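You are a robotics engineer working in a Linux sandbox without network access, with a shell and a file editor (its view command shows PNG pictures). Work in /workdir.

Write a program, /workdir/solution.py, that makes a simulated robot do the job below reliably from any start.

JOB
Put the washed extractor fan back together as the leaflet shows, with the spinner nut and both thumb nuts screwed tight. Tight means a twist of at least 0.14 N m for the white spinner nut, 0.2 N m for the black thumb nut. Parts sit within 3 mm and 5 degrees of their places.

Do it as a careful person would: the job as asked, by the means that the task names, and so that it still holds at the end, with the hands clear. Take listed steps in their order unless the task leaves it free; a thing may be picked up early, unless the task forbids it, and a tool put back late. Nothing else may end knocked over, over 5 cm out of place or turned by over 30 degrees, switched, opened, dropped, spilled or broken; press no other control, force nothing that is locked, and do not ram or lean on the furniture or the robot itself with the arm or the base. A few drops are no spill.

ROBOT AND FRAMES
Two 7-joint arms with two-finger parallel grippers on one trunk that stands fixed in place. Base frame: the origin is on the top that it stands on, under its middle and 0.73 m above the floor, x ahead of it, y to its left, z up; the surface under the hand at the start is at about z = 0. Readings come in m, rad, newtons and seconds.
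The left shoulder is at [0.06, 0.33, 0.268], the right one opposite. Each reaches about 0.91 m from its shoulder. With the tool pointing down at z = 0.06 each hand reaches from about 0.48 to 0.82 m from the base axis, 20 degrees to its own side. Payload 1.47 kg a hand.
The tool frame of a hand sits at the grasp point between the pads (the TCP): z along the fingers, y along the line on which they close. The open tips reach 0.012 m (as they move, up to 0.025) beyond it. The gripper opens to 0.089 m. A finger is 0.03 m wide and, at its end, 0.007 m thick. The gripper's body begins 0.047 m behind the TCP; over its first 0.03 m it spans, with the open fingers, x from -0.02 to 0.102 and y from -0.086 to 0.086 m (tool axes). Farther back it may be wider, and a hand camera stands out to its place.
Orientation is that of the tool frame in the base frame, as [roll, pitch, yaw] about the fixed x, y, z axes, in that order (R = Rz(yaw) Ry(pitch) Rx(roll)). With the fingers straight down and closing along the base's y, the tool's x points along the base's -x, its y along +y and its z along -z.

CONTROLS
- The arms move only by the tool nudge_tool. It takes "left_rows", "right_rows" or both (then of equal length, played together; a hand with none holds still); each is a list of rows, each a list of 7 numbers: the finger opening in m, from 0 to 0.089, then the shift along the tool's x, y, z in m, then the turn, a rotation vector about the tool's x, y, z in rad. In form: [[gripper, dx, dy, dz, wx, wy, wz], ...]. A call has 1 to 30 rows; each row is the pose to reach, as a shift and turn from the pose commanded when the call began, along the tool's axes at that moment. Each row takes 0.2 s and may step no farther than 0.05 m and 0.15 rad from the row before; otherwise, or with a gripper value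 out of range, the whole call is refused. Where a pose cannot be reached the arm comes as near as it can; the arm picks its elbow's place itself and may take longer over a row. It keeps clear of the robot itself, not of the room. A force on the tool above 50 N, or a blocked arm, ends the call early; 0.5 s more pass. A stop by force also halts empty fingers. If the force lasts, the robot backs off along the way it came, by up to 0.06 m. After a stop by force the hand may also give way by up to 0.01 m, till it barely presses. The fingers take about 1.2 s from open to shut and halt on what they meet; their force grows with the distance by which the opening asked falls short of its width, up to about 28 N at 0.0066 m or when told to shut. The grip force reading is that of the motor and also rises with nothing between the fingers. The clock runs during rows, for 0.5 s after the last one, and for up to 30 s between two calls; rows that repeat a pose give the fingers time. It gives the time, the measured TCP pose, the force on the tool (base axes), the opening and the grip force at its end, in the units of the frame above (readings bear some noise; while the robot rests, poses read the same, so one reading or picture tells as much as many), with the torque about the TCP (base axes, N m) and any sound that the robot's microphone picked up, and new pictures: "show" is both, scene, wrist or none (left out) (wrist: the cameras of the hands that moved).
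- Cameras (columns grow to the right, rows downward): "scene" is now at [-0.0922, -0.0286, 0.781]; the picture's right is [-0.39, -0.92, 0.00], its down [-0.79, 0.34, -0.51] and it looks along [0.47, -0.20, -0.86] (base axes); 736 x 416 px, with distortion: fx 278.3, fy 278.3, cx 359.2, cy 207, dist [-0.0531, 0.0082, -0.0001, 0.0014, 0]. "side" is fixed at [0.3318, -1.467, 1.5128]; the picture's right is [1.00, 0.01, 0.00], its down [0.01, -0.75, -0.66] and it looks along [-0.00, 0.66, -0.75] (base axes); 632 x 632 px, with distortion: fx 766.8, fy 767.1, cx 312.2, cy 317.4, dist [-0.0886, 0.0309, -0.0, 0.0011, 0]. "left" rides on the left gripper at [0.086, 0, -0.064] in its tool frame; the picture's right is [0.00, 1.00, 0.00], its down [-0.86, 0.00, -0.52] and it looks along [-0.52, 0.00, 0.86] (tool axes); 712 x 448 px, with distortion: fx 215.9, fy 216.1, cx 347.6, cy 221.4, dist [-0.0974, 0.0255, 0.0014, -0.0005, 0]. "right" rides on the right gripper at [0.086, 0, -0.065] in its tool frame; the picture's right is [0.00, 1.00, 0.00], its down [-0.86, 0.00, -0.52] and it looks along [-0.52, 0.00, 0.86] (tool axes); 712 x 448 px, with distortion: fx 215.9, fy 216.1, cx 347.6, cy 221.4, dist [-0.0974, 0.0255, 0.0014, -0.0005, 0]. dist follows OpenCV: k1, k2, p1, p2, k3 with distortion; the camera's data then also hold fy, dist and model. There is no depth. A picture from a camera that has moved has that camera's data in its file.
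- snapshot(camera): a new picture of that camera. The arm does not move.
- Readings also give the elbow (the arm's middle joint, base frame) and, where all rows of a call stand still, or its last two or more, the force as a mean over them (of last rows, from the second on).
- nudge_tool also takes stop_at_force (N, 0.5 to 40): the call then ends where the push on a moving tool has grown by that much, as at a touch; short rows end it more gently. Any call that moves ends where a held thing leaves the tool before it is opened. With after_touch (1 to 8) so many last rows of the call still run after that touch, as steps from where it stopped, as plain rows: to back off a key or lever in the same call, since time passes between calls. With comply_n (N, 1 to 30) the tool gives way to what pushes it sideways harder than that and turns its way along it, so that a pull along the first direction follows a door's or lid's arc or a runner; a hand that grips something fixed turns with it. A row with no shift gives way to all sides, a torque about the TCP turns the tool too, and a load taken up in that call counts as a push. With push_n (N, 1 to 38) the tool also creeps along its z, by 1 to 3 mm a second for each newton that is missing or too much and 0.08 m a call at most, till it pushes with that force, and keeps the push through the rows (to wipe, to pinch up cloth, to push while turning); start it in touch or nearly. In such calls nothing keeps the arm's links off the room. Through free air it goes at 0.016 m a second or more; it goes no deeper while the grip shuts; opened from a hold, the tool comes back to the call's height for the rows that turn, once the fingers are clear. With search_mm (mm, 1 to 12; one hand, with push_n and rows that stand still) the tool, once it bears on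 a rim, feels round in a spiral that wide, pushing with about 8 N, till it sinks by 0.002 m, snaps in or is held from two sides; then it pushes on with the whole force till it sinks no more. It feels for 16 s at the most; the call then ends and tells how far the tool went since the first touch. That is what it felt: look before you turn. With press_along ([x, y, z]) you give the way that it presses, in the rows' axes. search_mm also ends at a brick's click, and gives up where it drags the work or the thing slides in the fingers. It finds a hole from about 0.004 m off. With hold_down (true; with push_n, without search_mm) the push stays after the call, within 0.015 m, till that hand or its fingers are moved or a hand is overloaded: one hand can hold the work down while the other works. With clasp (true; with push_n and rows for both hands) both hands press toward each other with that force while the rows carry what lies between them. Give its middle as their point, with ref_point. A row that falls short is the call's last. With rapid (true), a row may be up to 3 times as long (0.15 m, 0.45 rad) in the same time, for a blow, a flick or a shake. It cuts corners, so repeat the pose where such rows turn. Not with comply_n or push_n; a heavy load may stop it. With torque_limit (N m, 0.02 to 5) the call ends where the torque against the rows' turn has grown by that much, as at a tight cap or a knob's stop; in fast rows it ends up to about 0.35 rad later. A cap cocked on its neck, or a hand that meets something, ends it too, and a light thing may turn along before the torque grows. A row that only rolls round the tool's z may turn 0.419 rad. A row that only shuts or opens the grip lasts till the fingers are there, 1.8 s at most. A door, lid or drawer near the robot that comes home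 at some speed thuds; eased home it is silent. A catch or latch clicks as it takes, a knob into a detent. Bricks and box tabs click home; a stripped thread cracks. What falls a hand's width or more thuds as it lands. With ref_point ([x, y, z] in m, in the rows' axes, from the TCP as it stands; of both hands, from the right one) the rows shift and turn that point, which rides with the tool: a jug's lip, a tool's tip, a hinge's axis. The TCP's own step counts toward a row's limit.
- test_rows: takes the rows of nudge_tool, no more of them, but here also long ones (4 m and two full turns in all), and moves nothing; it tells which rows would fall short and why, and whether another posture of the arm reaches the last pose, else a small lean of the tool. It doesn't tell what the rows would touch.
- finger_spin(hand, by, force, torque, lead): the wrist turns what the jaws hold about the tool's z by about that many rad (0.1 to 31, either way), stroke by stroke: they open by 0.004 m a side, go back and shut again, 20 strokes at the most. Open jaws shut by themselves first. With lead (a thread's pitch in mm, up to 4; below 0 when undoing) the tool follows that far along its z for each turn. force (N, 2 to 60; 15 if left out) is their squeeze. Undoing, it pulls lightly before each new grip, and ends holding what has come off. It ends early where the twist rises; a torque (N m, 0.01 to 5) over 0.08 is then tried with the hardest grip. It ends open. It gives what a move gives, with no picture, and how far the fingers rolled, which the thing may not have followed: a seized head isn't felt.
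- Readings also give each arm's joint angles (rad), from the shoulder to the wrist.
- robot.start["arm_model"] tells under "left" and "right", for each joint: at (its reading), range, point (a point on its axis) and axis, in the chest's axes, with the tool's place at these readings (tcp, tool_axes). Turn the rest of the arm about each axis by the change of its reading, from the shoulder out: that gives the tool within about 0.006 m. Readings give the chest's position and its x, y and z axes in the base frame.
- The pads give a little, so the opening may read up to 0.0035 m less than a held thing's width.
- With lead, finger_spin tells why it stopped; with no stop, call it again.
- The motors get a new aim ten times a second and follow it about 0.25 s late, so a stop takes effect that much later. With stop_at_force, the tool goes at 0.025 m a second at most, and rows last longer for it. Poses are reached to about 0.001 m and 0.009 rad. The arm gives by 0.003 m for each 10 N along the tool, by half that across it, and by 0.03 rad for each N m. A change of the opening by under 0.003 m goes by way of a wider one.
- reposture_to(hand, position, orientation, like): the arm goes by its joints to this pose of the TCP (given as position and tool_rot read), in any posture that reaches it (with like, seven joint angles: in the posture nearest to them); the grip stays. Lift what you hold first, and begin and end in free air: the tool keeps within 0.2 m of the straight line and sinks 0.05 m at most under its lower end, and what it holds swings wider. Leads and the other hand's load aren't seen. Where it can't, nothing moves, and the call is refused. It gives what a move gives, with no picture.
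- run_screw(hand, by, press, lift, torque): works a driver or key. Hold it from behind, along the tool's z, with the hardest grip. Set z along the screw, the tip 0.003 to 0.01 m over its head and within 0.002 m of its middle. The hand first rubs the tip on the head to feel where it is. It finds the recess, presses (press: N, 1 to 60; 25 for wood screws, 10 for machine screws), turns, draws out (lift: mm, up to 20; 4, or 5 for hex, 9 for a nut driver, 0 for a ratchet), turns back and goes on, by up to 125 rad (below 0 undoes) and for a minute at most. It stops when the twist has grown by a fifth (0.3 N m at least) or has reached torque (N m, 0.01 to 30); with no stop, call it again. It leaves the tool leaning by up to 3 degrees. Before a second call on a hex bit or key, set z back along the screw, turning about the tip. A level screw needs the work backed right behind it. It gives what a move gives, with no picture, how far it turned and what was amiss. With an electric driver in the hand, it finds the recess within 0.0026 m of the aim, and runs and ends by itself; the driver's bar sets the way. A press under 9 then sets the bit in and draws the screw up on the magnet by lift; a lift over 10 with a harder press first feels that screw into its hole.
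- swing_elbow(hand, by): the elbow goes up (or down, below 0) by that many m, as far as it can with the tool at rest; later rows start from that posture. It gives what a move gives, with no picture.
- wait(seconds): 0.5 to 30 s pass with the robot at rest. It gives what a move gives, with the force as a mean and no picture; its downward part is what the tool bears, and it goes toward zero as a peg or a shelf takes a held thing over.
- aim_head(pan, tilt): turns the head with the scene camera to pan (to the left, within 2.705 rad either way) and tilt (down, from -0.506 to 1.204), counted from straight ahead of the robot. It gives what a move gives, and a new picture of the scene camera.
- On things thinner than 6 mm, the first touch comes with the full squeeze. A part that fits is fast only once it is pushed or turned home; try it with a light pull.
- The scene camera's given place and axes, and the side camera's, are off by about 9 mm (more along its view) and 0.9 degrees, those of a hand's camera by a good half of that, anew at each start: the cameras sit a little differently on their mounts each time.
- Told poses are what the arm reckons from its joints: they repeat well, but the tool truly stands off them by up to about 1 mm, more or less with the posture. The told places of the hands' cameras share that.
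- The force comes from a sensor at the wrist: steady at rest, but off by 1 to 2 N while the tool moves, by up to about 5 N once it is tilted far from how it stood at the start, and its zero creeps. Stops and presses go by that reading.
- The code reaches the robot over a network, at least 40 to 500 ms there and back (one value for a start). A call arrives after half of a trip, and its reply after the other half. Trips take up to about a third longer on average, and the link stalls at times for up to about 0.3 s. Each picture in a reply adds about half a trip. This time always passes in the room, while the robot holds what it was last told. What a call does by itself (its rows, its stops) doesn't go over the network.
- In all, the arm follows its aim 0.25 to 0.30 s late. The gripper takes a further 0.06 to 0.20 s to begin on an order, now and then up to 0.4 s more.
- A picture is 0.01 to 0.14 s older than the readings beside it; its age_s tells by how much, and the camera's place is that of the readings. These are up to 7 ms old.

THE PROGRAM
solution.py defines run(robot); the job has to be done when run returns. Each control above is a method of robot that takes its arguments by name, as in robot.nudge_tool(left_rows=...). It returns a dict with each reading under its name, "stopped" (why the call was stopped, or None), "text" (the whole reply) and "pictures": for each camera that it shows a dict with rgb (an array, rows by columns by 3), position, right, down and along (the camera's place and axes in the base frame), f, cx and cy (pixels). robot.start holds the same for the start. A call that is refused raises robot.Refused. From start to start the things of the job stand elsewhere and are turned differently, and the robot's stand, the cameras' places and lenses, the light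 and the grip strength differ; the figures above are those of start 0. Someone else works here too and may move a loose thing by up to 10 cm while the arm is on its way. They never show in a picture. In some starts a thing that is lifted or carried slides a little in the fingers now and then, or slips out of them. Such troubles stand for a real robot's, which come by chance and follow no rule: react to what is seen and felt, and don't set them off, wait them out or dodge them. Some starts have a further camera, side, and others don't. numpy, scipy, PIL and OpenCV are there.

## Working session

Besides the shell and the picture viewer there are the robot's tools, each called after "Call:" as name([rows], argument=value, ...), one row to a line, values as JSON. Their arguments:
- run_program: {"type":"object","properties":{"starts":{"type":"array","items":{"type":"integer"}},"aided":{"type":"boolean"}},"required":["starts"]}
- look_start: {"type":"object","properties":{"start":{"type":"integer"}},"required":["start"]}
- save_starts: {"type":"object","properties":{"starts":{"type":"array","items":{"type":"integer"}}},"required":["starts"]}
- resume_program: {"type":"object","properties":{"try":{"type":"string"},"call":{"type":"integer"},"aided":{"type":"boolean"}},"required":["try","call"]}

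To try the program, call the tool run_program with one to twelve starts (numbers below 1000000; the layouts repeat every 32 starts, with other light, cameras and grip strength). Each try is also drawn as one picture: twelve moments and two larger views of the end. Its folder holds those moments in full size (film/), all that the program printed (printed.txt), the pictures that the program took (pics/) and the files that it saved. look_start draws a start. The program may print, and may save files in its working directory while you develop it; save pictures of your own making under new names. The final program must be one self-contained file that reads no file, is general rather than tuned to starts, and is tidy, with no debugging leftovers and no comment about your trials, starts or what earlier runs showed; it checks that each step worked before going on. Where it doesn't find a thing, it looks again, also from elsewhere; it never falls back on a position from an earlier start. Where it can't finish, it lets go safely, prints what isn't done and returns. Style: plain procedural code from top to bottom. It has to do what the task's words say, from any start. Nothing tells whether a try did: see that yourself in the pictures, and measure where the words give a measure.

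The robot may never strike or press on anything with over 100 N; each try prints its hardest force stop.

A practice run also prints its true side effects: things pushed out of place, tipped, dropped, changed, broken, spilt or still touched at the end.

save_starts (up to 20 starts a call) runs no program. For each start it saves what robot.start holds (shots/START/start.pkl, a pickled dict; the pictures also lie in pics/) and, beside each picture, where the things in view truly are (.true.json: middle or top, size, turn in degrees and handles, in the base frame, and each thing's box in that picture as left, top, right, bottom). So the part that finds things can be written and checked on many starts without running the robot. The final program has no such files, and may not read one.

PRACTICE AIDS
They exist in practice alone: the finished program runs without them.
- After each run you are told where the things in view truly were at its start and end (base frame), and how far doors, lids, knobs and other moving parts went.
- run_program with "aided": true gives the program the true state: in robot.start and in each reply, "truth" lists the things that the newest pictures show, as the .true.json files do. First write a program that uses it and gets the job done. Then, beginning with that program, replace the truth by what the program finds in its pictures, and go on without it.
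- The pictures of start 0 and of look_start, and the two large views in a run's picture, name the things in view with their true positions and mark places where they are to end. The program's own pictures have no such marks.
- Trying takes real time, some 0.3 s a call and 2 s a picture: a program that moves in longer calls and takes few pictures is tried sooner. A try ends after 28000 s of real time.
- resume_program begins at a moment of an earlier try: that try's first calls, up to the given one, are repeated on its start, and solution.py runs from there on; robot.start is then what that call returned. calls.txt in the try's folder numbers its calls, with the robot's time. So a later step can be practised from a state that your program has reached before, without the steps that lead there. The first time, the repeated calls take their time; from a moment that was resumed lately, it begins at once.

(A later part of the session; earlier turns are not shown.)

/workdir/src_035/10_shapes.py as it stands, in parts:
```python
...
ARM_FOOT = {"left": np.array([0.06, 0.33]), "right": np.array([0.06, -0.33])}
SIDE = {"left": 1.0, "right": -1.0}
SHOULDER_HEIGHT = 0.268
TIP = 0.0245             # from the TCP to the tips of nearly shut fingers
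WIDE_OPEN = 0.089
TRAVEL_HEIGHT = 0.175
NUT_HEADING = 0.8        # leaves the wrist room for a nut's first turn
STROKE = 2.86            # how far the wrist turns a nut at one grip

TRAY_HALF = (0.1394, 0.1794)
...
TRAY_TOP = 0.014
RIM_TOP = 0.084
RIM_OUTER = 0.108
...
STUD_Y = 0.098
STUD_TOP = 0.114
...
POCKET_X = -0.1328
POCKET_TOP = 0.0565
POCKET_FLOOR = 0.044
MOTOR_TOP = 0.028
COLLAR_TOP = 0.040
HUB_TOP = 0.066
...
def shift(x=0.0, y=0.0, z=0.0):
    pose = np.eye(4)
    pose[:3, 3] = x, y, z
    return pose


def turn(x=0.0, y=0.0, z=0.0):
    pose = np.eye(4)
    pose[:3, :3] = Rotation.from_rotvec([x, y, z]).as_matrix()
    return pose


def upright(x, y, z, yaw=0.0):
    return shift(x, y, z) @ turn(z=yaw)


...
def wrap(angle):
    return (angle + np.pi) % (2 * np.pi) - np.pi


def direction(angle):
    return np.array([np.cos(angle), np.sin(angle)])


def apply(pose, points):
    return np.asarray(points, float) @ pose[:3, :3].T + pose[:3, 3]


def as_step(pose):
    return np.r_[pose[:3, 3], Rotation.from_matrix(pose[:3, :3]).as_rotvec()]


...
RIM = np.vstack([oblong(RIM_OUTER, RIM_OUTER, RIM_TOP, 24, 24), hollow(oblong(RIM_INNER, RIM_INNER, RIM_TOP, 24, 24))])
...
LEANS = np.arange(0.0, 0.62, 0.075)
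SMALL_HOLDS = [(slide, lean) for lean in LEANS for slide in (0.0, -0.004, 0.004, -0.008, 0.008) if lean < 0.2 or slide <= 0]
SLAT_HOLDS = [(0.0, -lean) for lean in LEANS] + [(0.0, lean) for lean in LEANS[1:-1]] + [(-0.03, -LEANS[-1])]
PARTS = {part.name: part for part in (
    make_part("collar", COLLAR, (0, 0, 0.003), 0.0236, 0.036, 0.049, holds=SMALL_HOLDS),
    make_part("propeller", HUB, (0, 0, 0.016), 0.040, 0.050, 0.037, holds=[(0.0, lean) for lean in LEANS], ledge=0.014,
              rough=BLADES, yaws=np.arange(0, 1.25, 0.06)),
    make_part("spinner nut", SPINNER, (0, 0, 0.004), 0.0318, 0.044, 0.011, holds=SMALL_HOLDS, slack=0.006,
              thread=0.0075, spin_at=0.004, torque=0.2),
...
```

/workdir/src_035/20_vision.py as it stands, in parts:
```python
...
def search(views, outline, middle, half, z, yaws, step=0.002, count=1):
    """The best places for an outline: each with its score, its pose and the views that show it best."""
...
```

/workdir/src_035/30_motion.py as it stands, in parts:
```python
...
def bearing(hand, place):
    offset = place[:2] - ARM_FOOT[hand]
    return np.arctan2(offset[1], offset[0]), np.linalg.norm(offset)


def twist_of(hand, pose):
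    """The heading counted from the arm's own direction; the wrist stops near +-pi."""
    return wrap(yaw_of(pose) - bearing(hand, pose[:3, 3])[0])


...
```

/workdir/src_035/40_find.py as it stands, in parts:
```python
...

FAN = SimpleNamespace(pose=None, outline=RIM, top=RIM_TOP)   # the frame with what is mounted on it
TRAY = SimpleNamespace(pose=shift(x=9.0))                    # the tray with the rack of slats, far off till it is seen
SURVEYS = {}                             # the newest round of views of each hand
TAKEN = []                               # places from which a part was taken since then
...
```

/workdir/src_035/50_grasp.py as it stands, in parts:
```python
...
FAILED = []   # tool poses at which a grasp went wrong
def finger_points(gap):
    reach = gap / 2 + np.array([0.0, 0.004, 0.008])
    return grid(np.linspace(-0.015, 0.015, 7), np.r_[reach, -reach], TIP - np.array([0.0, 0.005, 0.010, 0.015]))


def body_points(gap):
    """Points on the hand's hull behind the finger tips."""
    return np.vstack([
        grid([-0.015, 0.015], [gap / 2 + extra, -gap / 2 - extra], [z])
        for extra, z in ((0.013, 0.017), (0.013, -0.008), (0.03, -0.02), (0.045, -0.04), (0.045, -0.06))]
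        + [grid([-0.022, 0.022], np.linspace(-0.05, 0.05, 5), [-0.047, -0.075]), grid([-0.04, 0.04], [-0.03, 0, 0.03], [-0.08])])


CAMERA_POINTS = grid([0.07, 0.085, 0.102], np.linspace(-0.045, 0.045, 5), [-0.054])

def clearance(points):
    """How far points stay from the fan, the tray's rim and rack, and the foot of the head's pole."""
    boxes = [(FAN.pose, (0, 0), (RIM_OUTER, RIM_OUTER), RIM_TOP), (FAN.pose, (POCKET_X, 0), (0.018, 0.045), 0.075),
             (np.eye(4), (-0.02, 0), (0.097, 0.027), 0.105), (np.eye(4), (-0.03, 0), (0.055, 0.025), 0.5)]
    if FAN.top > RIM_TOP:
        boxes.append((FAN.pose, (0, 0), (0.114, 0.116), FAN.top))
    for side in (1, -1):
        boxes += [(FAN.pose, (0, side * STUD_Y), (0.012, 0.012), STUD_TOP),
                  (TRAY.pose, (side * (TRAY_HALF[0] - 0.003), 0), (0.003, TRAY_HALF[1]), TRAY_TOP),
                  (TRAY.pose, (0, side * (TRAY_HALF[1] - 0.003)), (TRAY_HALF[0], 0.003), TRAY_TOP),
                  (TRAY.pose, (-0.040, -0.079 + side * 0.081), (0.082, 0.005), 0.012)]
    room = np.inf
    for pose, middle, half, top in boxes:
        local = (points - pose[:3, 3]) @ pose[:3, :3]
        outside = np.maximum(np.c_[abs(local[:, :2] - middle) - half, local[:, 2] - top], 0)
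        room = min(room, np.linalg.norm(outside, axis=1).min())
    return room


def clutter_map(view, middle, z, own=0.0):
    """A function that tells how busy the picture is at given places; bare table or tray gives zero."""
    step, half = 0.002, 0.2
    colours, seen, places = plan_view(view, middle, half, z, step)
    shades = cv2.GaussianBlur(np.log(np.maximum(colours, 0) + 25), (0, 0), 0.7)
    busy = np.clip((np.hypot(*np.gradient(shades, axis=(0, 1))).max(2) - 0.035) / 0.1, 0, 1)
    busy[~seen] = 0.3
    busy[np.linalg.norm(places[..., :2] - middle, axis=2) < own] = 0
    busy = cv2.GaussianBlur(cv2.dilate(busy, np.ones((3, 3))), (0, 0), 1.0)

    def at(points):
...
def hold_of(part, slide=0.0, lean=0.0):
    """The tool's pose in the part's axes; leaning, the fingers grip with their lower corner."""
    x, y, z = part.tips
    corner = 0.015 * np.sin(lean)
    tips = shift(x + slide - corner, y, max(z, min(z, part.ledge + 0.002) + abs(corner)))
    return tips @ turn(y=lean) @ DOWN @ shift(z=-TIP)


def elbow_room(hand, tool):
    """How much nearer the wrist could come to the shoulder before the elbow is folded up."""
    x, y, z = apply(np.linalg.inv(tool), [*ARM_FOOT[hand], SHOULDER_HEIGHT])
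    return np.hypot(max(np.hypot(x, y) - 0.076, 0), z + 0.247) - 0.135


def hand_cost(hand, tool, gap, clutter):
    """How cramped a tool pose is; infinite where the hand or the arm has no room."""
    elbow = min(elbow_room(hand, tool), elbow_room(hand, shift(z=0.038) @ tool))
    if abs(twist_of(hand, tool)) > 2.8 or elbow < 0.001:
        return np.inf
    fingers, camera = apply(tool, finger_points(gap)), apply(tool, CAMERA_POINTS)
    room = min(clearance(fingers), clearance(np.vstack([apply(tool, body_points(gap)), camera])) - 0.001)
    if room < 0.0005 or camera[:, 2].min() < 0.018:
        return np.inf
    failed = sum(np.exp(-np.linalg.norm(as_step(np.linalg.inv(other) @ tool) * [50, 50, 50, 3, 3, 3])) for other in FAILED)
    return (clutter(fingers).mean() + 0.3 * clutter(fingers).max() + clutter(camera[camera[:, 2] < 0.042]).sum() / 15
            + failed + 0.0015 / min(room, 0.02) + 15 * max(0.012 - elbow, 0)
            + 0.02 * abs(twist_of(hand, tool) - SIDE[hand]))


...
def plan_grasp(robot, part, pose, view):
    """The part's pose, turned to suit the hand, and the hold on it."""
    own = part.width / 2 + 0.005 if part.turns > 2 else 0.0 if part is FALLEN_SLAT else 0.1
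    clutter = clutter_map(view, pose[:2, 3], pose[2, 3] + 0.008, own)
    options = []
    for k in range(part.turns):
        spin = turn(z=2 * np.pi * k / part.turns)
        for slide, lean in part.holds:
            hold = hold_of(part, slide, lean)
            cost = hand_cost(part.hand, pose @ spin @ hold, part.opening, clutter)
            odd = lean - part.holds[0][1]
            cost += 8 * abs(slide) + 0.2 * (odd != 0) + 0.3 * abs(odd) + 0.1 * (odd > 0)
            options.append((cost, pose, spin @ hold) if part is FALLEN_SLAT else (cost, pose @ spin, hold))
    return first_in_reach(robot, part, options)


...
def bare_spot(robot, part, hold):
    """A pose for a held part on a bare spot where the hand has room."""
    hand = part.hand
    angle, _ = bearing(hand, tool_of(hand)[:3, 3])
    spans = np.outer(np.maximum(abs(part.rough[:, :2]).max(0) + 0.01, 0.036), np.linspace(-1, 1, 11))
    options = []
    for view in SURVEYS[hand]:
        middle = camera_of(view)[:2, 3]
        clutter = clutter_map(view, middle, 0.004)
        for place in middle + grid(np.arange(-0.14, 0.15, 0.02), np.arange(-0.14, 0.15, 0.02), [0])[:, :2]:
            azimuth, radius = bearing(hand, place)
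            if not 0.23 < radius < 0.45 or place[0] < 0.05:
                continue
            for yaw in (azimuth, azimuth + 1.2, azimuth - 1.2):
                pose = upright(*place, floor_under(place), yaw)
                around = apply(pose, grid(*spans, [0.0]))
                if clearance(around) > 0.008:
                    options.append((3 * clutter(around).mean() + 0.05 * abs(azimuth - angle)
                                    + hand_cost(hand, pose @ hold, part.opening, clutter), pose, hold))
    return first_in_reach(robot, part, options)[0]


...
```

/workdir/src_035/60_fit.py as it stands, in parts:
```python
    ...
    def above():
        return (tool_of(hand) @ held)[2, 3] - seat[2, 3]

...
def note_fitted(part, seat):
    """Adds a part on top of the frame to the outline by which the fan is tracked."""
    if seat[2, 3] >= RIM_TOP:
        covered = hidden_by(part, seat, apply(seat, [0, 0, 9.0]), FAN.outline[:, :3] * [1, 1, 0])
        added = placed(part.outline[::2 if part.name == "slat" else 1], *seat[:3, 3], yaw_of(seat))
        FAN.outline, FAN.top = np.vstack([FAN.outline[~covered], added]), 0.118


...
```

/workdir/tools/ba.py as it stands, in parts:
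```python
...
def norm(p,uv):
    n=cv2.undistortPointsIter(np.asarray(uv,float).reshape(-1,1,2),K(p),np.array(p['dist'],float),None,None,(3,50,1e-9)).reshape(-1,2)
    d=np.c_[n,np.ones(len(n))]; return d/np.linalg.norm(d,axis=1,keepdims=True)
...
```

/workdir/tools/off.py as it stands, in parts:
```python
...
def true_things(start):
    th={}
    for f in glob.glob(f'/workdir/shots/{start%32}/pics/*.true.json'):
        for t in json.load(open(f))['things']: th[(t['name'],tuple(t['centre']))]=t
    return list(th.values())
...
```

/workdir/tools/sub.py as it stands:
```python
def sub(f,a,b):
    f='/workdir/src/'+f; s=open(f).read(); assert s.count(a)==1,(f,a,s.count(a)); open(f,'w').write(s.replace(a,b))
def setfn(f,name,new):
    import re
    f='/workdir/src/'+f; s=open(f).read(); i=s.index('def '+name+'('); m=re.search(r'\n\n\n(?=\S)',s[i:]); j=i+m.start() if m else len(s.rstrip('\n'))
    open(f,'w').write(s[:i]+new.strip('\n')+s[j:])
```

```bash
cd /workdir && cp -r src src_pre038 && cat > /tmp/e1.py <<'EOF'
exec(open('/workdir/tools/sub.py').read())
sub('10_shapes.py','''SMALL_HOLDS = [(slide, lean) for lean in LEANS for slide in (0.0, -0.004, 0.004, -0.008, 0.008) if lean < 0.2 or slide <= 0]
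''','''SMALL_HOLDS = [(slide, lean) for lean in LEANS for slide in (0.0, -0.004, 0.004, -0.008, 0.0075)]
''')
sub('10_shapes.py','''POCKET_FLOOR = 0.044
''','''POCKET_FLOOR = 0.044
POCKET_BOTTOM = 0.040
''')
sub('10_shapes.py','''TIP = 0.0245 ''','''FLANGE_RADIUS = 0.063    # of the plate under each arm
FLANGE_TOP = 0.015
TIP = 0.0245 ''')
setfn('50_grasp.py','clearance','''
def clearance(points):
    """How far points stay from the fan, the tray's rim and rack, the head's pole and the arms' feet."""
    boxes = [(FAN.pose, (0, 0), (RIM_OUTER, RIM_OUTER), 0, RIM_TOP),
             (FAN.pose, (POCKET_X, 0), (0.018, 0.045), POCKET_BOTTOM, FAN.pocket_top),
             (np.eye(4), (-0.02, 0), (0.097, 0.027), 0, 0.105), (np.eye(4), (-0.03, 0), (0.055, 0.025), 0, 0.5)]
    if FAN.top > RIM_TOP:
        boxes.append((FAN.pose, (0, 0), (0.114, 0.116), 0, FAN.top))
    room = np.inf
    for side, foot in zip((1, -1), ARM_FOOT.values()):
        boxes += [(FAN.pose, (0, side * STUD_Y), (0.012, 0.012), 0, STUD_TOP),
                  (TRAY.pose, (side * (TRAY_HALF[0] - 0.003), 0), (0.003, TRAY_HALF[1]), 0, TRAY_TOP),
                  (TRAY.pose, (0, side * (TRAY_HALF[1] - 0.003)), (TRAY_HALF[0], 0.003), 0, TRAY_TOP),
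                  (TRAY.pose, (-0.040, -0.079 + side * 0.081), (0.082, 0.005), 0, 0.012),
                  (shift(*foot), (-0.07, 0), (0.03, 0.03), 0, 0.04)]
        outside = np.c_[np.linalg.norm(points[:, :2] - foot, axis=1) - FLANGE_RADIUS, points[:, 2] - FLANGE_TOP]
        room = min(room, np.linalg.norm(np.maximum(outside, 0), axis=1).min())
    poses, middles, halves, bottoms, tops = (np.array(column) for column in zip(*boxes))
    local = (points - poses[:, None, :3, 3]) @ poses[:, :3, :3]
    level = np.maximum(abs(local[..., :2] - middles[:, None]) - halves[:, None], 0)
    upward = np.maximum(np.maximum(local[..., 2] - tops[:, None], bottoms[:, None] - local[..., 2]), 0)
    return min(room, np.sqrt((level ** 2).sum(2) + upward ** 2).min())


def column_room(hand, points):
    """How far points stay outside the space that an arm keeps free around its own column."""
    offsets = points - [ARM_FOOT[hand][0] + 0.017, ARM_FOOT[hand][1], 0.051]
    return np.linalg.norm(np.minimum(offsets, [np.inf, np.inf, 0]), axis=1).min() - 0.066
''')
setfn('50_grasp.py','hand_cost','''
def backed_off(part, tool, distance):
    """A pose on the way to or from a part: along the fingers for a round one, else straight above."""
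    return tool @ shift(z=-distance) if part.turns > 2 else shift(z=distance) @ tool


def hand_cost(part, tool, clutter):
    """How cramped the hand is at a part and on its way there; infinite where the hand or the arm has no room."""
    hand, hover = part.hand, backed_off(part, tool, HOVER)
    elbow = min(elbow_room(hand, tool), elbow_room(hand, hover))
    if abs(twist_of(hand, tool)) > 2.8 or elbow < -0.02:
        return np.inf
    fingers, camera = apply(tool, finger_points(part.opening)), apply(tool, CAMERA_POINTS)
    hull = np.vstack([apply(pose, points) for pose in (tool, hover) for points in (body_points(part.opening), CAMERA_POINTS)])
    column = column_room(hand, np.vstack([fingers, hull]))
    if column < 0 or camera[:, 2].min() < 0.018:
        return np.inf
    room = min(clearance(fingers), clearance(hull) - 0.001, column + 0.002)
    if room < 0.0005:
        return np.inf
    failed = sum(np.exp(-np.linalg.norm(as_step(np.linalg.inv(other) @ tool) * [50, 50, 50, 3, 3, 3])) for other in FAILED)
    return (clutter(fingers).mean() + 0.3 * clutter(fingers).max() + clutter(camera[camera[:, 2] < 0.042]).sum() / 15
            + failed + 0.0015 / min(room, 0.02) + 15 * max(0.012 - elbow, 0) + 30 * max(-elbow, 0)
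            + 0.02 * abs(twist_of(hand, tool) - SIDE[hand]))
''')
sub('50_grasp.py','cost = hand_cost(part.hand, pose @ spin @ hold, part.opening, clutter)','cost = hand_cost(part, pose @ spin @ hold, clutter)')
sub('50_grasp.py','+ hand_cost(hand, pose @ hold, part.opening, clutter), pose, hold))','+ hand_cost(part, pose @ hold, clutter), pose, hold))')
sub('10_shapes.py','''TRAVEL_HEIGHT = 0.175
''','''TRAVEL_HEIGHT = 0.175
HOVER = 0.038            # how far off the hand has its close look at a part
''')
sub('40_find.py','''FAN = SimpleNamespace(pose=None, outline=RIM, top=RIM_TOP)   # the frame with what is mounted on it
TRAY = SimpleNamespace(pose=shift(x=9.0))                    # the tray with the rack of slats, far off till it is seen
''','''FAN = SimpleNamespace(pose=None, outline=RIM, top=RIM_TOP, pocket_top=POCKET_TOP)   # the frame and what is on it
TRAY = SimpleNamespace(pose=shift(x=9.0))   # the tray with the rack of slats, far off till it is seen
''')
sub('60_fit.py','''    """Adds a part on top of the frame to the outline by which the fan is tracked."""
''','''    """Adds a part to the fan's bulk and, if it lies on top, to the outline by which the fan is tracked."""
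    if part.name == "oil trap":
        FAN.pocket_top = seat[2, 3] + part.size[2]
''')
EOF
python3 /tmp/e1.py
cat > tools/t_map.py <<'EOF'
exec(open('/workdir/tools/off.py').read())
import time
name=sys.argv[1]; fx,fy,fyaw=map(float,sys.argv[2:5]); part=PARTS[name]
FAN.pose=upright(fx,fy,0,np.radians(fyaw))
if len(sys.argv)>5: TRAY.pose=upright(*map(float,sys.argv[5:7]),0,0)
if name=='thumb nut': FAN.top=.118; FAN.pocket_top=.074
clutter=lambda p: np.zeros(len(p))
H=[(s,l,hold_of(part,s,l)) for s,l in part.holds]
H.sort(key=lambda h:(max(h[0],0)*(h[1]>.2),h[1],abs(h[0])))
r=part.width/2
ring=np.array([[*(r*direction(a)),z] for a in np.arange(0,6.28,.3) for z in (0.002,part.size[2])])
ys=np.arange(0.14,-0.52,-0.01)
print('     ',''.join('|' if abs(y*10-round(y*10))<.01 else ' ' for y in ys),' y from .14 to -.51')
for x in np.arange(0.30,-0.08,-0.01):
    row=''
    for y in ys:
        p=upright(x,y,0)
        if clearance(apply(p,ring))<=0 and min(np.hypot(x-.06,y+.33)-.0585-r,clearance(apply(p,ring*[.7,.7,1])))<=0 or clearance(apply(p,ring*[.3,.3,1]))<=0: row+='#'; continue
        c='X'; az=bearing('right',p[:3,3])[0]
        ks=sorted(range(24),key=lambda k:abs(wrap(2*np.pi*k/24-az)))
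        for s,l,h in H:
            if any(hand_cost(part,p@turn(z=2*np.pi*k/24)@h,clutter)<np.inf for k in ks):
                c='+' if s>0 and l>.2 else '.' if l==0 else str(int(round(l/.075))); break
        row+=c
    print(f'{x:5.2f}',row,flush=True)
EOF
(time python3 tools/t_map.py "spinner nut" .33 -.2 0 > /tmp/m1.txt) 2>&1 | grep real & python3 tools/t_map.py "collar" .33 0 0 .33 -.36 > /tmp/m2.txt; wait; cat /tmp/m1.txt /tmp/m2.txt; grep -h "^\[.*frame right\|  tray" runs/035_start*/log.txt | awk '{ if ($4=="frame") {print; n=0} else if (n++==0) print }' | cut -c1-90
```

```text
real	2m0.085s
          |         |         |         |         |         |         |   y from .14 to -.51
 0.30 .....................2X#######################X2..................
 0.29 .....................2X#######################X2..................
 0.28 ......................2#######################2...................
 0.27 ......................2#######################2...................
 0.26 ......................1#######################1...................
 0.25 ......................1#######################21..................
 0.24 ......................1#######################+2211...............
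 0.23 ......................1#######################X5321111............
 0.22 .......................#######################X642211111..........
 0.21 ........................1XXXXXXXXXXXXXXXXXXXXXX74322221111........
 0.20 .........................2+XXXXXXXXXXXXXXXXXXXX+54322222111.......
 0.19 ..........................122++++XXXXXXXXXXXXXX+543333222111......
 0.18 .................................XXXXXXXXXXXXXX+6544433222211.....
 0.17 ................................5XXXXXXXXXXXXXXX55444433322211....
 0.16 ................................5++XXXXXXXXXXXX6555544443322111...
 0.15 ...............................1267+XXXXXXXXXXX++55555444332211...
 0.14 ...............................136666+XXXXXXXXXXX++6555444322211..
 0.13 ..............................11245556+XXXXXX#####XX655544332211..
 0.12 ..............................1122334456+XX#########X+55544332211.
 0.11 ..............................1122344457+X###########+65544432211.
 0.10 ..............................1122344556+#############+6554432211.
 0.09 ............11111............11223344556+#############+65544332211
 0.08 ...........#######...........11223344556###############65544332211
 0.07 ..........1#######1..........11223444557###############75544432211
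 0.06 ..........1#######X1.........11223445566###############66554432211
 0.05 .........1+#######XX.........11223444557###############75544432211
 0.04 .........1+#######X+1........11223344556###############65544332211
 0.03 .........2+#######X+1........11223344556+#############+65544332211
 0.02 .........2+#######X+1.........11223445566#############66554432211.
 0.01 .........2+#######X+1.........11223444556+###########+65544432211.
-0.00 .........2+#######X+1.........11223344555+X#########X+55544332211.
-0.01 .........2+#######X+1..........11223344557X#########X75544332211..
-0.02 .........2+#######X+1..........11222344456+#########+65444322211..
-0.03 .........2+#######X+1...........11223344456#########65444332211...
-0.04 .........2+#######+2............11122334445#########54443322111...
-0.05 .........2+#######+2.............11222333444#######44433322211....
-0.06 .........2+#######+2..............112222334444444444433222211.....
-0.07 .........2+#######+2...............1112223333344433333222111......
          |         |         |         |         |         |         |   y from .14 to -.51
 0.30 .2X#######################X2....##...............###.............#
 0.29 .2X#######################X2....##...............###.............#
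 0.28 ..2#######################2.....##...............###.............#
 0.27 ..2#######################2.....##...............###.............#
 0.26 ..1#######################1.....##...............###.............#
 0.25 ..1#######################1.....##..............1###.............#
 0.24 ..1#######################1.....##..........11123###.............#
 0.23 ..1#######################1.....##.......11111123###21...........#
 0.22 ...#######################......##X+...11111222+X###X+11.......+X#
 0.21 ....1XXXXXXXXXXXXXXXXXXX11......##XX.1112222222XX###XX2111.....XX#
 0.20 .....2XXXXXXXXXXXXXXXXX2........##################################
 0.19 .......22++++XXX++++22..........##################################
 0.18 ............+XXX+................12223334444444444444443332211....
 0.17 ............+XXX+...............1122333444444445444444443332211...
 0.16 ............+XXX+...............1122333444455555555544443332211...
 0.15 .............XXX...............112223344455555+++55555444332211...
 0.14 .............XXX...............1122234445556+XXXXX+6555444322211..
 0.13 ............XXXXX..............11223344555+XXX###XXX+55544332211..
 0.12 ..............................11223344555+XX#######XX+55544332211.
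 0.11 ..............................11223444556+###########+65544432211.
 0.10 ..............................1122344556+X###########X+6554432211.
 0.09 ............11111............11223344556+#############+65544332211
 0.08 ...........#######...........11223344556X#############X65544332211
 0.07 ..........1#######1..........11223444557###############75544432211
 0.06 ..........1#######X1.........11223445567###############76554432211
 0.05 .........1+#######XX.........11223444557###############75544432211
 0.04 .........1+#######X+1........11223344556+#############+65544332211
 0.03 .........2+#######X+1........11223344556+#############+65544332211
 0.02 .........2+#######X+1.........11223445567+###########+76554432211.
 0.01 .........2+#######X+1.........11223444556+###########+65544432211.
-0.00 .........2+#######X+1.........11223344555+XX#######XX+55544332211.
-0.01 .........2+#######X+1..........11223344557+X#######X+75544332211..
-0.02 .........2+#######X+1..........11222344456+X#######X+65444322211..
-0.03 .........2+#######X+1...........11223344456+#######+65444332211...
-0.04 .........2+#######+2............111223344455#######554443322111...
-0.05 .........2+#######+2.............112223334444+XXX+444433322211....
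-0.06 .........2+#######+2..............112222334444444444433222211.....
-0.07 .........2+#######+2...............1112223333344433333222111......
[43 c29 v12] frame right [ 330.2 -200.9    0.     0. ] [ 0.7 -2.   1.4 -0.3  0.6  0.1]
[43 c29 v12]   tray [ 308.9 -510.6    0.     0.1] 0.78
[53 c29 v12] frame right [ 329.1 -199.9    0.    -0. ] [ 2.2  2.5 -0.1  0.2  0.1  0.1]
[53 c29 v12]   tray [ 307.3 -509.7    0.    -0. ] 0.94
[42 c29 v12] frame right [ 328.6 -199.     0.     0.1] [-2.5 -1.9 -0.2  0.5  0.2  0. ]
[42 c29 v12]   tray [ 306.8 -510.2    0.     0.1] 0.95
[53 c30 v12] frame right [329.2  99.2   0.   -0.2] [ 1.8  1.1  3.7  0.  -0.3  0.8]
[53 c30 v12]   tray [ 309.5 -210.5    0.    -0.2] 0.93
[48 c30 v12] frame right [328.1  -1.    0.   -0.3] [ 3.4  4.1 -7.3 -0.2 -0.3  0.9]
[48 c30 v12]   tray [ 307.3 -310.5    0.    -0.2] 0.87
[45 c29 v12] frame right [ 330.  -199.3    0.    -0. ] [-2.6  5.9  5.4 -0.2  0.  -0.1]
[45 c29 v12]   tray [ 309.4 -510.7    0.    -0.1] 0.92
[44 c29 v12] frame right [ 328.2 -201.5    0.    -0.4] [  3.6   3.5 -11.1   0.5  -0.1  -0.
[44 c29 v12]   tray [ 307.5 -513.     0.    -0.3] 0.88
[47 c29 v12] frame right [ 380.1 -199.8    0.    -0. ] [-1.3  0.8 -3.1  0.1  0.3 -0.1]
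[47 c29 v12]   tray [ 359.9 -511.1    0.    -0.1] 0.96
[63 c30 v12] frame right [380.   49.6   0.   -0.1] [-0.3 -1.   4.1 -0.8 -0.1  0. ]
[63 c30 v12]   tray [ 359.4 -260.8    0.    -0.2] 0.88
[49 c29 v12] frame right [ 329.2 -198.4    0.     0.2] [-0.   2.7  0.3 -0.5  0.4 -0.1]
[49 c29 v12]   tray [ 307.1 -509.6    0.     0.1] 0.9
[47 c29 v12] frame right [ 328.9 -200.9    0.     0.2] [-0.7  6.   3.3  0.4  0.3 -0.2]
[47 c29 v12]   tray [ 307.3 -510.9    0.     0.2] 0.95
[41 c29 v12] frame right [ 329.4 -200.7    0.    -0.2] [-3.9  2.9  1.6  0.6 -0.2 -0.3]
[41 c29 v12]   tray [ 309.1 -511.3    0.    -0.2] 0.93
```

```bash
cd /workdir && cat > /tmp/mv.py <<'EOF'
exec(open('/workdir/tools/off.py').read())
import re
key={'spinner nut': 'spinner', 'clamp bar': 'bar', 'thumb nut': 'thumb', 'oil trap': 'oil'}
for s in range(32):
    T=true_things(s); g=lambda n:[np.round(np.array(t['centre'][:2])*1000).astype(int).tolist() for t in T if n in t['name']][:2]
    print(s,'frame',g('frame')[:1],'collar',g('collar')[:1],'spinner',g('spinner')[:1],'nut',g('thumb')[:1],'trap',g('oil')[:1],'prop',g('propeller')[:1])
for f in sorted(glob.glob('runs/0*/log.txt')):
    run=f.split('/')[1]; st=int(run.split('start')[1].split('_')[0]); T=true_things(st)
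    name=None; seen={}
    for l in open(f):
        m=re.search(r'INSTALL (.*?) \d',l)
        if m: name=m[1]
        m=re.search(r'hover \[([^\]]*)\] (\S+) truth \[\(\[(\S+), (\S+)\]',l)
        if m and name not in('slat',None):
            p=np.array([int(m[3]),int(m[4])]); C=[np.array(t['centre'][:2])*1000 for t in T if key.get(name,name) in t['name']]
            if not C: continue
            c=min(C,key=lambda c:np.linalg.norm(c-p))
            if 8<np.linalg.norm(c-p)<(125 if name=='thumb nut' else 999) and name not in seen: seen[name]=1; print(run,name,c.round(),'->',p,round(np.linalg.norm(c-p)),m[2])
EOF
python3 /tmp/mv.py
```

```text
0 frame [[301, -201]] collar [[156, -462]] spinner [[526, -532]] nut [[399, -516]] trap [[376, -384]] prop [[266, -415]]
1 frame [[357, 50]] collar [[191, -243]] spinner [[182, -45]] nut [[563, -320]] trap [[440, -394]] prop [[316, -165]]
2 frame [[307, -200]] collar [[363, -389]] spinner [[129, -532]] nut [[385, -442]] trap [[390, -637]] prop [[266, -415]]
3 frame [[307, -200]] collar [[403, -370]] spinner [[403, -425]] nut [[498, -537]] trap [[404, -585]] prop [[266, -415]]
4 frame [[307, -200]] collar [[368, -400]] spinner [[511, -614]] nut [[461, -547]] trap [[389, -626]] prop [[266, -415]]
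5 frame [[307, -200]] collar [[132, -458]] spinner [[390, -422]] nut [[510, -595]] trap [[405, -625]] prop [[266, -415]]
6 frame [[307, -200]] collar [[386, -480]] spinner [[133, -523]] nut [[118, -224]] trap [[526, -562]] prop [[266, -415]]
7 frame [[357, -200]] collar [[453, -571]] spinner [[442, -438]] nut [[564, -509]] trap [[541, -645]] prop [[316, -415]]
8 frame [[357, 50]] collar [[417, -400]] spinner [[180, -237]] nut [[463, -334]] trap [[562, -367]] prop [[316, -165]]
9 frame [[307, -200]] collar [[376, -365]] spinner [[489, -527]] nut [[513, -663]] trap [[384, -622]] prop [[266, -415]]
10 frame [[307, -200]] collar [[516, -592]] spinner [[516, -513]] nut [[376, -497]] trap [[405, -625]] prop [[266, -415]]
11 frame [[307, -200]] collar [[473, -677]] spinner [[138, -501]] nut [[511, -592]] trap [[132, -598]] prop [[266, -415]]
12 frame [[307, -200]] collar [[114, -248]] spinner [[407, -614]] nut [[367, -492]] trap [[65, -527]] prop [[266, -415]]
13 frame [[307, -200]] collar [[385, -461]] spinner [[478, -530]] nut [[506, -602]] trap [[394, -625]] prop [[266, -415]]
14 frame [[307, -200]] collar [[403, -370]] spinner [[134, -396]] nut [[151, -492]] trap [[405, -625]] prop [[266, -415]]
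15 frame [[307, -200]] collar [[375, -558]] spinner [[403, -425]] nut [[133, -633]] trap [[525, -624]] prop [[266, -415]]
16 frame [[357, -200]] collar [[557, -496]] spinner [[431, -360]] nut [[550, -585]] trap [[465, -636]] prop [[315, -416]]
17 frame [[307, -200]] collar [[144, -224]] spinner [[518, -532]] nut [[406, -653]] trap [[130, -601]] prop [[266, -415]]
18 frame [[307, -200]] collar [[367, -353]] spinner [[403, -425]] nut [[69, -508]] trap [[404, -542]] prop [[266, -415]]
19 frame [[307, 100]] collar [[398, -49]] spinner [[520, -334]] nut [[84, -222]] trap [[391, -284]] prop [[266, -115]]
20 frame [[307, 0]] collar [[488, -416]] spinner [[145, -147]] nut [[503, -355]] trap [[405, -425]] prop [[281, -206]]
21 frame [[307, -200]] collar [[372, -350]] spinner [[402, -427]] nut [[471, -571]] trap [[403, -627]] prop [[264, -416]]
22 frame [[357, 50]] collar [[453, -120]] spinner [[433, -180]] nut [[474, -352]] trap [[555, -351]] prop [[316, -165]]
23 frame [[357, 50]] collar [[425, -97]] spinner [[139, -134]] nut [[551, -251]] trap [[455, -375]] prop [[316, -165]]
24 frame [[307, -200]] collar [[375, -358]] spinner [[403, -425]] nut [[510, -499]] trap [[404, -606]] prop [[266, -415]]
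25 frame [[357, -200]] collar [[453, -370]] spinner [[453, -425]] nut [[567, -585]] trap [[428, -509]] prop [[316, -415]]
26 frame [[307, -200]] collar [[109, -192]] spinner [[6, -495]] nut [[370, -512]] trap [[507, -635]] prop [[266, -415]]
27 frame [[357, -200]] collar [[422, -490]] spinner [[453, -425]] nut [[103, -534]] trap [[451, -578]] prop [[316, -415]]
28 frame [[357, -200]] collar [[415, -641]] spinner [[453, -425]] nut [[567, -565]] trap [[462, -554]] prop [[316, -415]]
29 frame [[307, -200]] collar [[365, -371]] spinner [[130, -465]] nut [[403, -590]] trap [[509, -651]] prop [[266, -415]]
30 frame [[307, -200]] collar [[388, -559]] spinner [[146, -455]] nut [[526, -620]] trap [[405, -625]] prop [[266, -415]]
31 frame [[307, 0]] collar [[118, -1]] spinner [[508, -315]] nut [[479, -418]] trap [[377, -419]] prop [[253, -205]]
027_start12 collar [ 114. -248.] -> [ 83 -90] 161 0.69
027_start19 oil trap [ 391. -284.] -> [ 400 -313] 30 0.0
028_start19 propeller [ 266. -115.] -> [ 340 -111] 74 0.0
028_start19 thumb nut [  84. -222.] -> [ 112 -105] 120 0.69
028_start3 spinner nut [ 403. -425.] -> [ 385 -484] 62 0.0
028_start32 propeller [ 266. -415.] -> [ 310 -438] 50 0.79
028_start32 oil trap [ 376. -384.] -> [ 396 -410] 33 0.78
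028_start32 thumb nut [ 399. -516.] -> [ 380 -534] 26 0.57
028_start33 collar [ 191. -243.] -> [ 150 -129] 121 0.69
028_start37 collar [ 132. -458.] -> [ 112 -547] 91 0.92
028_start40 propeller [ 316. -165.] -> [ 377 -158] 61 0.04
028_start40 spinner nut [ 180. -237.] -> [ 149 -129] 112 0.44
028_start46 spinner nut [ 134. -396.] -> [  98 -548] 156 0.73
028_start55 collar [425. -97.] -> [ 431 -224] 127 0.71
028_start58 collar [ 109. -192.] -> [114 -47] 145 0.83
028_start58 spinner nut [   6. -495.] -> [  55 -567] 87 0.76
033_start104 spinner nut [ 180. -237.] -> [ 151 -126] 115 0.63
033_start35 collar [ 403. -370.] -> [ 340 -371] 63 0.0
033_start64 collar [ 156. -462.] -> [ 107 -546] 97 0.92
033_start69 collar [ 132. -458.] -> [ 112 -550] 94 0.75
033_start71 spinner nut [ 442. -438.] -> [ 394 -382] 74 0.0
033_start78 oil trap [ 405. -625.] -> [ 406 -600] 25 0.72
033_start78 thumb nut [ 151. -492.] -> [ 105 -566] 87 0.63
033_start82 thumb nut [  69. -508.] -> [  71 -577] 69 0.67
033_start84 spinner nut [ 145. -147.] -> [ 387 -244] 261 0.9
035_start101 collar [ 132. -458.] -> [ 104 -504] 54 0.0
035_start102 spinner nut [ 133. -523.] -> [ 141 -743] 220 0.71
035_start116 spinner nut [ 145. -147.] -> [154  58] 205 0.12
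035_start122 collar [ 109. -192.] -> [102  97] 289 0.75
035_start122 propeller [ 266. -415.] -> [ 331 -410] 65 0.04
035_start122 spinner nut [   6. -495.] -> [  66 -767] 279 0.8
035_start61 spinner nut [ 130. -465.] -> [  74 -417] 74 0.02
035_start72 spinner nut [ 180. -237.] -> [ 430 -206] 252 0.76
035_start78 spinner nut [ 134. -396.] -> [ 104 -566] 173 0.65
035_start78 thumb nut [ 151. -492.] -> [ 104 -566] 88 0.67
035_start82 panel [308.  54.] -> [306  67] 13 0.54
```

```bash
cd /workdir && cat tools/t_slatstat.py; python3 - <<'EOF'
import glob,re
for f in sorted(glob.glob('/workdir/runs/03[35]*/log.txt')):
    name=None; out=[]; cur=[]
    for l in open(f):
        m=re.search(r'INSTALL (.*?) \d',l)
        if m: name=m[1]
        if name!='slat': continue
        m=re.search(r'(lowered|pushed|searched|gauged) (\S+)',l)
        if m: cur.append(m[1][0]+m[2])
        if ' check ' in l: out.append(' '.join(cur)); cur=[]
    print(f.split('/')[-2][:12],' | '.join(out))
EOF
```

```text
import re,glob,numpy as np
for f in sorted(glob.glob('/workdir/runs/03[35]_start*/log.txt')):
    L=open(f).read().replace('np.float64','').split('\n'); lean=0; out=[]
    for i,l in enumerate(L):
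        if 'choice' in l: lean=float(re.findall(r'\[([^\]]*)\]',l)[2].split()[4])
        m=re.search(r'v(\d+)\]\s+in hand \[([^\]]*)\] (\S+) step (\S+)',l)
        if m:
            s=np.array(m[2].split(),float); seq=[]
            for k in L[i+1:i+14]:
                if 'INSTALL' in k: break
                q=re.search(r'(lowered|pushed|searched) (\S+)',k)
                if q: seq.append(q[1][0]+q[2])
                if 'TROUBLE' in k: seq.append('FAIL')
            print(f.split('/')[3][:3],f.split('/')[3][9:],'v'+m[1],'lean',lean,'x',s[0],'y',s[1],'yaw',s[5],'share',m[3],'step',m[4],' '.join(seq))
033_start104 l0.3 | l7.6 p0.0 | l7.5 p0.2 | l0.5 | l0.1 | l0.0 | l8.1 p6.3 p6.1 s-0.6
033_start35 l7.2 p0.1 | g0.0 g0.2 l7.9 p0.4 | l0.2 | l8.9 p8.2 s0.3 | l7.4 p0.3 | l8.0 p6.8 s0.3 | l8.8 p4.8 p0.5
033_start64 l0.2 | l0.3 | l0.3 | l-0.1 | l1.6 | l0.1 | l0.3
033_start69 l1.6 | l6.7 p-0.0 | l7.2 p0.1 | l0.0 | l0.1 | l6.8 p-0.3 | l-0.2
033_start71 l10.3 p10.2 s10.1 p10.1 s9.9 p9.9 g-10.5 l5.6 p-0.6 | l0.1 | l0.1 | l-0.0 | l0.0 | l8.8 p7.8 s1.1 | l-0.2
033_start76 l0.2 | l-0.1 | l6.5 p0.3 | l0.1 | l17.3 p9.7 l9.7 p9.7 s9.6 p9.6 s9.3 p9.3 g-9.5 l-0.1 | l8.3 p7.8 s-0.2 | l7.7 p7.6 s-0.2
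033_start78 l-0.2 | l-0.0 | l6.6 p-0.1 | l6.6 p-0.3 | l-0.2 | l-0.0 | l6.9 p0.9
033_start82 l0.1 | l1.5 | l10.6 p9.4 s8.9 p8.9 s8.8 p8.8 g-8.7 l0.1 | l-0.2 | l9.6 p9.4 s9.1 p9.1 s8.8 p8.8 g-8.9 l0.0 | l-0.2 | l0.1
033_start83 l7.5 p0.0 | l8.1 p0.8 | l-0.0 | l0.1 | l7.9 p4.0 p0.1 | l0.9 | l7.0 p3.8 p0.1
033_start84 l-0.3 | l6.4 p-0.3 | l0.2 | l-0.4 | l0.1 | l1.7 | l0.1
033_start87 l7.4 p-0.2 | l1.0 | l9.0 p2.6 p2.6 | l1.2 | l7.6 p4.6 p-0.0 | l6.6 p-0.0 | l0.0
033_start95 l7.3 p6.2 s-0.3 | l-0.3 | l7.9 p7.5 s0.5 | l-0.5 | l6.6 p-0.2 | l8.7 p7.8 s-0.3 | l0.0
035_start101 l7.4 p6.1 g0.1 l0.6 | l0.1 | l6.5 p-0.1 | l-0.1 | l7.2 p0.4 | l-0.1 | l0.0
035_start102 l7.5 p0.2 | l7.0 p2.5 p-0.2 | l0.2 | l0.2 | l-0.1 | l6.5 p0.1 | l7.8 p0.2
035_start113 l-0.1 | l7.2 p0.5 | l0.2 | l0.2 | l7.7 p2.9 p0.3 | l7.6 p0.2 | l0.0
035_start115 l7.6 p5.5 p4.5 g-1.2 l6.7 p3.7 p3.6 | l6.4 p-0.1 | l6.3 p-0.2 | l0.2 | l8.4 p8.2 g0.3 l0.1 | l7.2 p0.0 | l7.2 p-0.1
035_start116 l7.8 p7.5 g0.3 l8.1 p7.2 s-0.0 | l6.7 p-0.2 | l7.0 p-0.2 | l7.8 p6.5 g0.3 l9.1 p8.5 s-0.4 | l7.6 p7.3 g0.7 l8.5 p8.2 s-0.2 | l0.1 | l6.7 p0.1
035_start122 l-0.0 | l0.2 | l7.1 p-0.1 | l8.3 p5.3 p0.7 | l6.5 p0.2 | l0.1 | l6.6 p-0.1
035_start61 l6.6 p-0.1 | l-0.2 | l6.8 p-0.1 | l-0.2 | l7.2 p4.2 p-0.0 | l6.9 p0.1 | l6.6 p0.2
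035_start71 l-0.1 | l7.1 p0.0 | l8.4 p7.8 g-0.2 l0.0 | l6.9 p5.7 g0.3 l6.1 p0.3 | l0.2 | l-0.1 | l8.4 p5.7 p2.2 p0.3
035_start72 l0.1 | l6.7 p0.1 | l0.1 | l8.6 p7.3 g-0.1 l0.1 | l0.0 | l10.3 p10.2 g-10.4 l-0.2 | l7.6 p-0.0
035_start76 l-0.0 | l-0.4 | l7.2 p-0.0 | l0.5 | l-0.1 | l8.2 p1.1 | l0.2
035_start78 l8.0 p6.3 p1.4 | l6.5 p0.1 | l-0.3 | l-0.3 | l6.9 p0.1 | l7.4 p0.7 | l-2.0
035_start82 l0.1 | l-0.2 | l-0.1 | l2.7 p2.7 | l-0.0 | l2.1 p2.0 | l8.1 p2.6 p2.4
```

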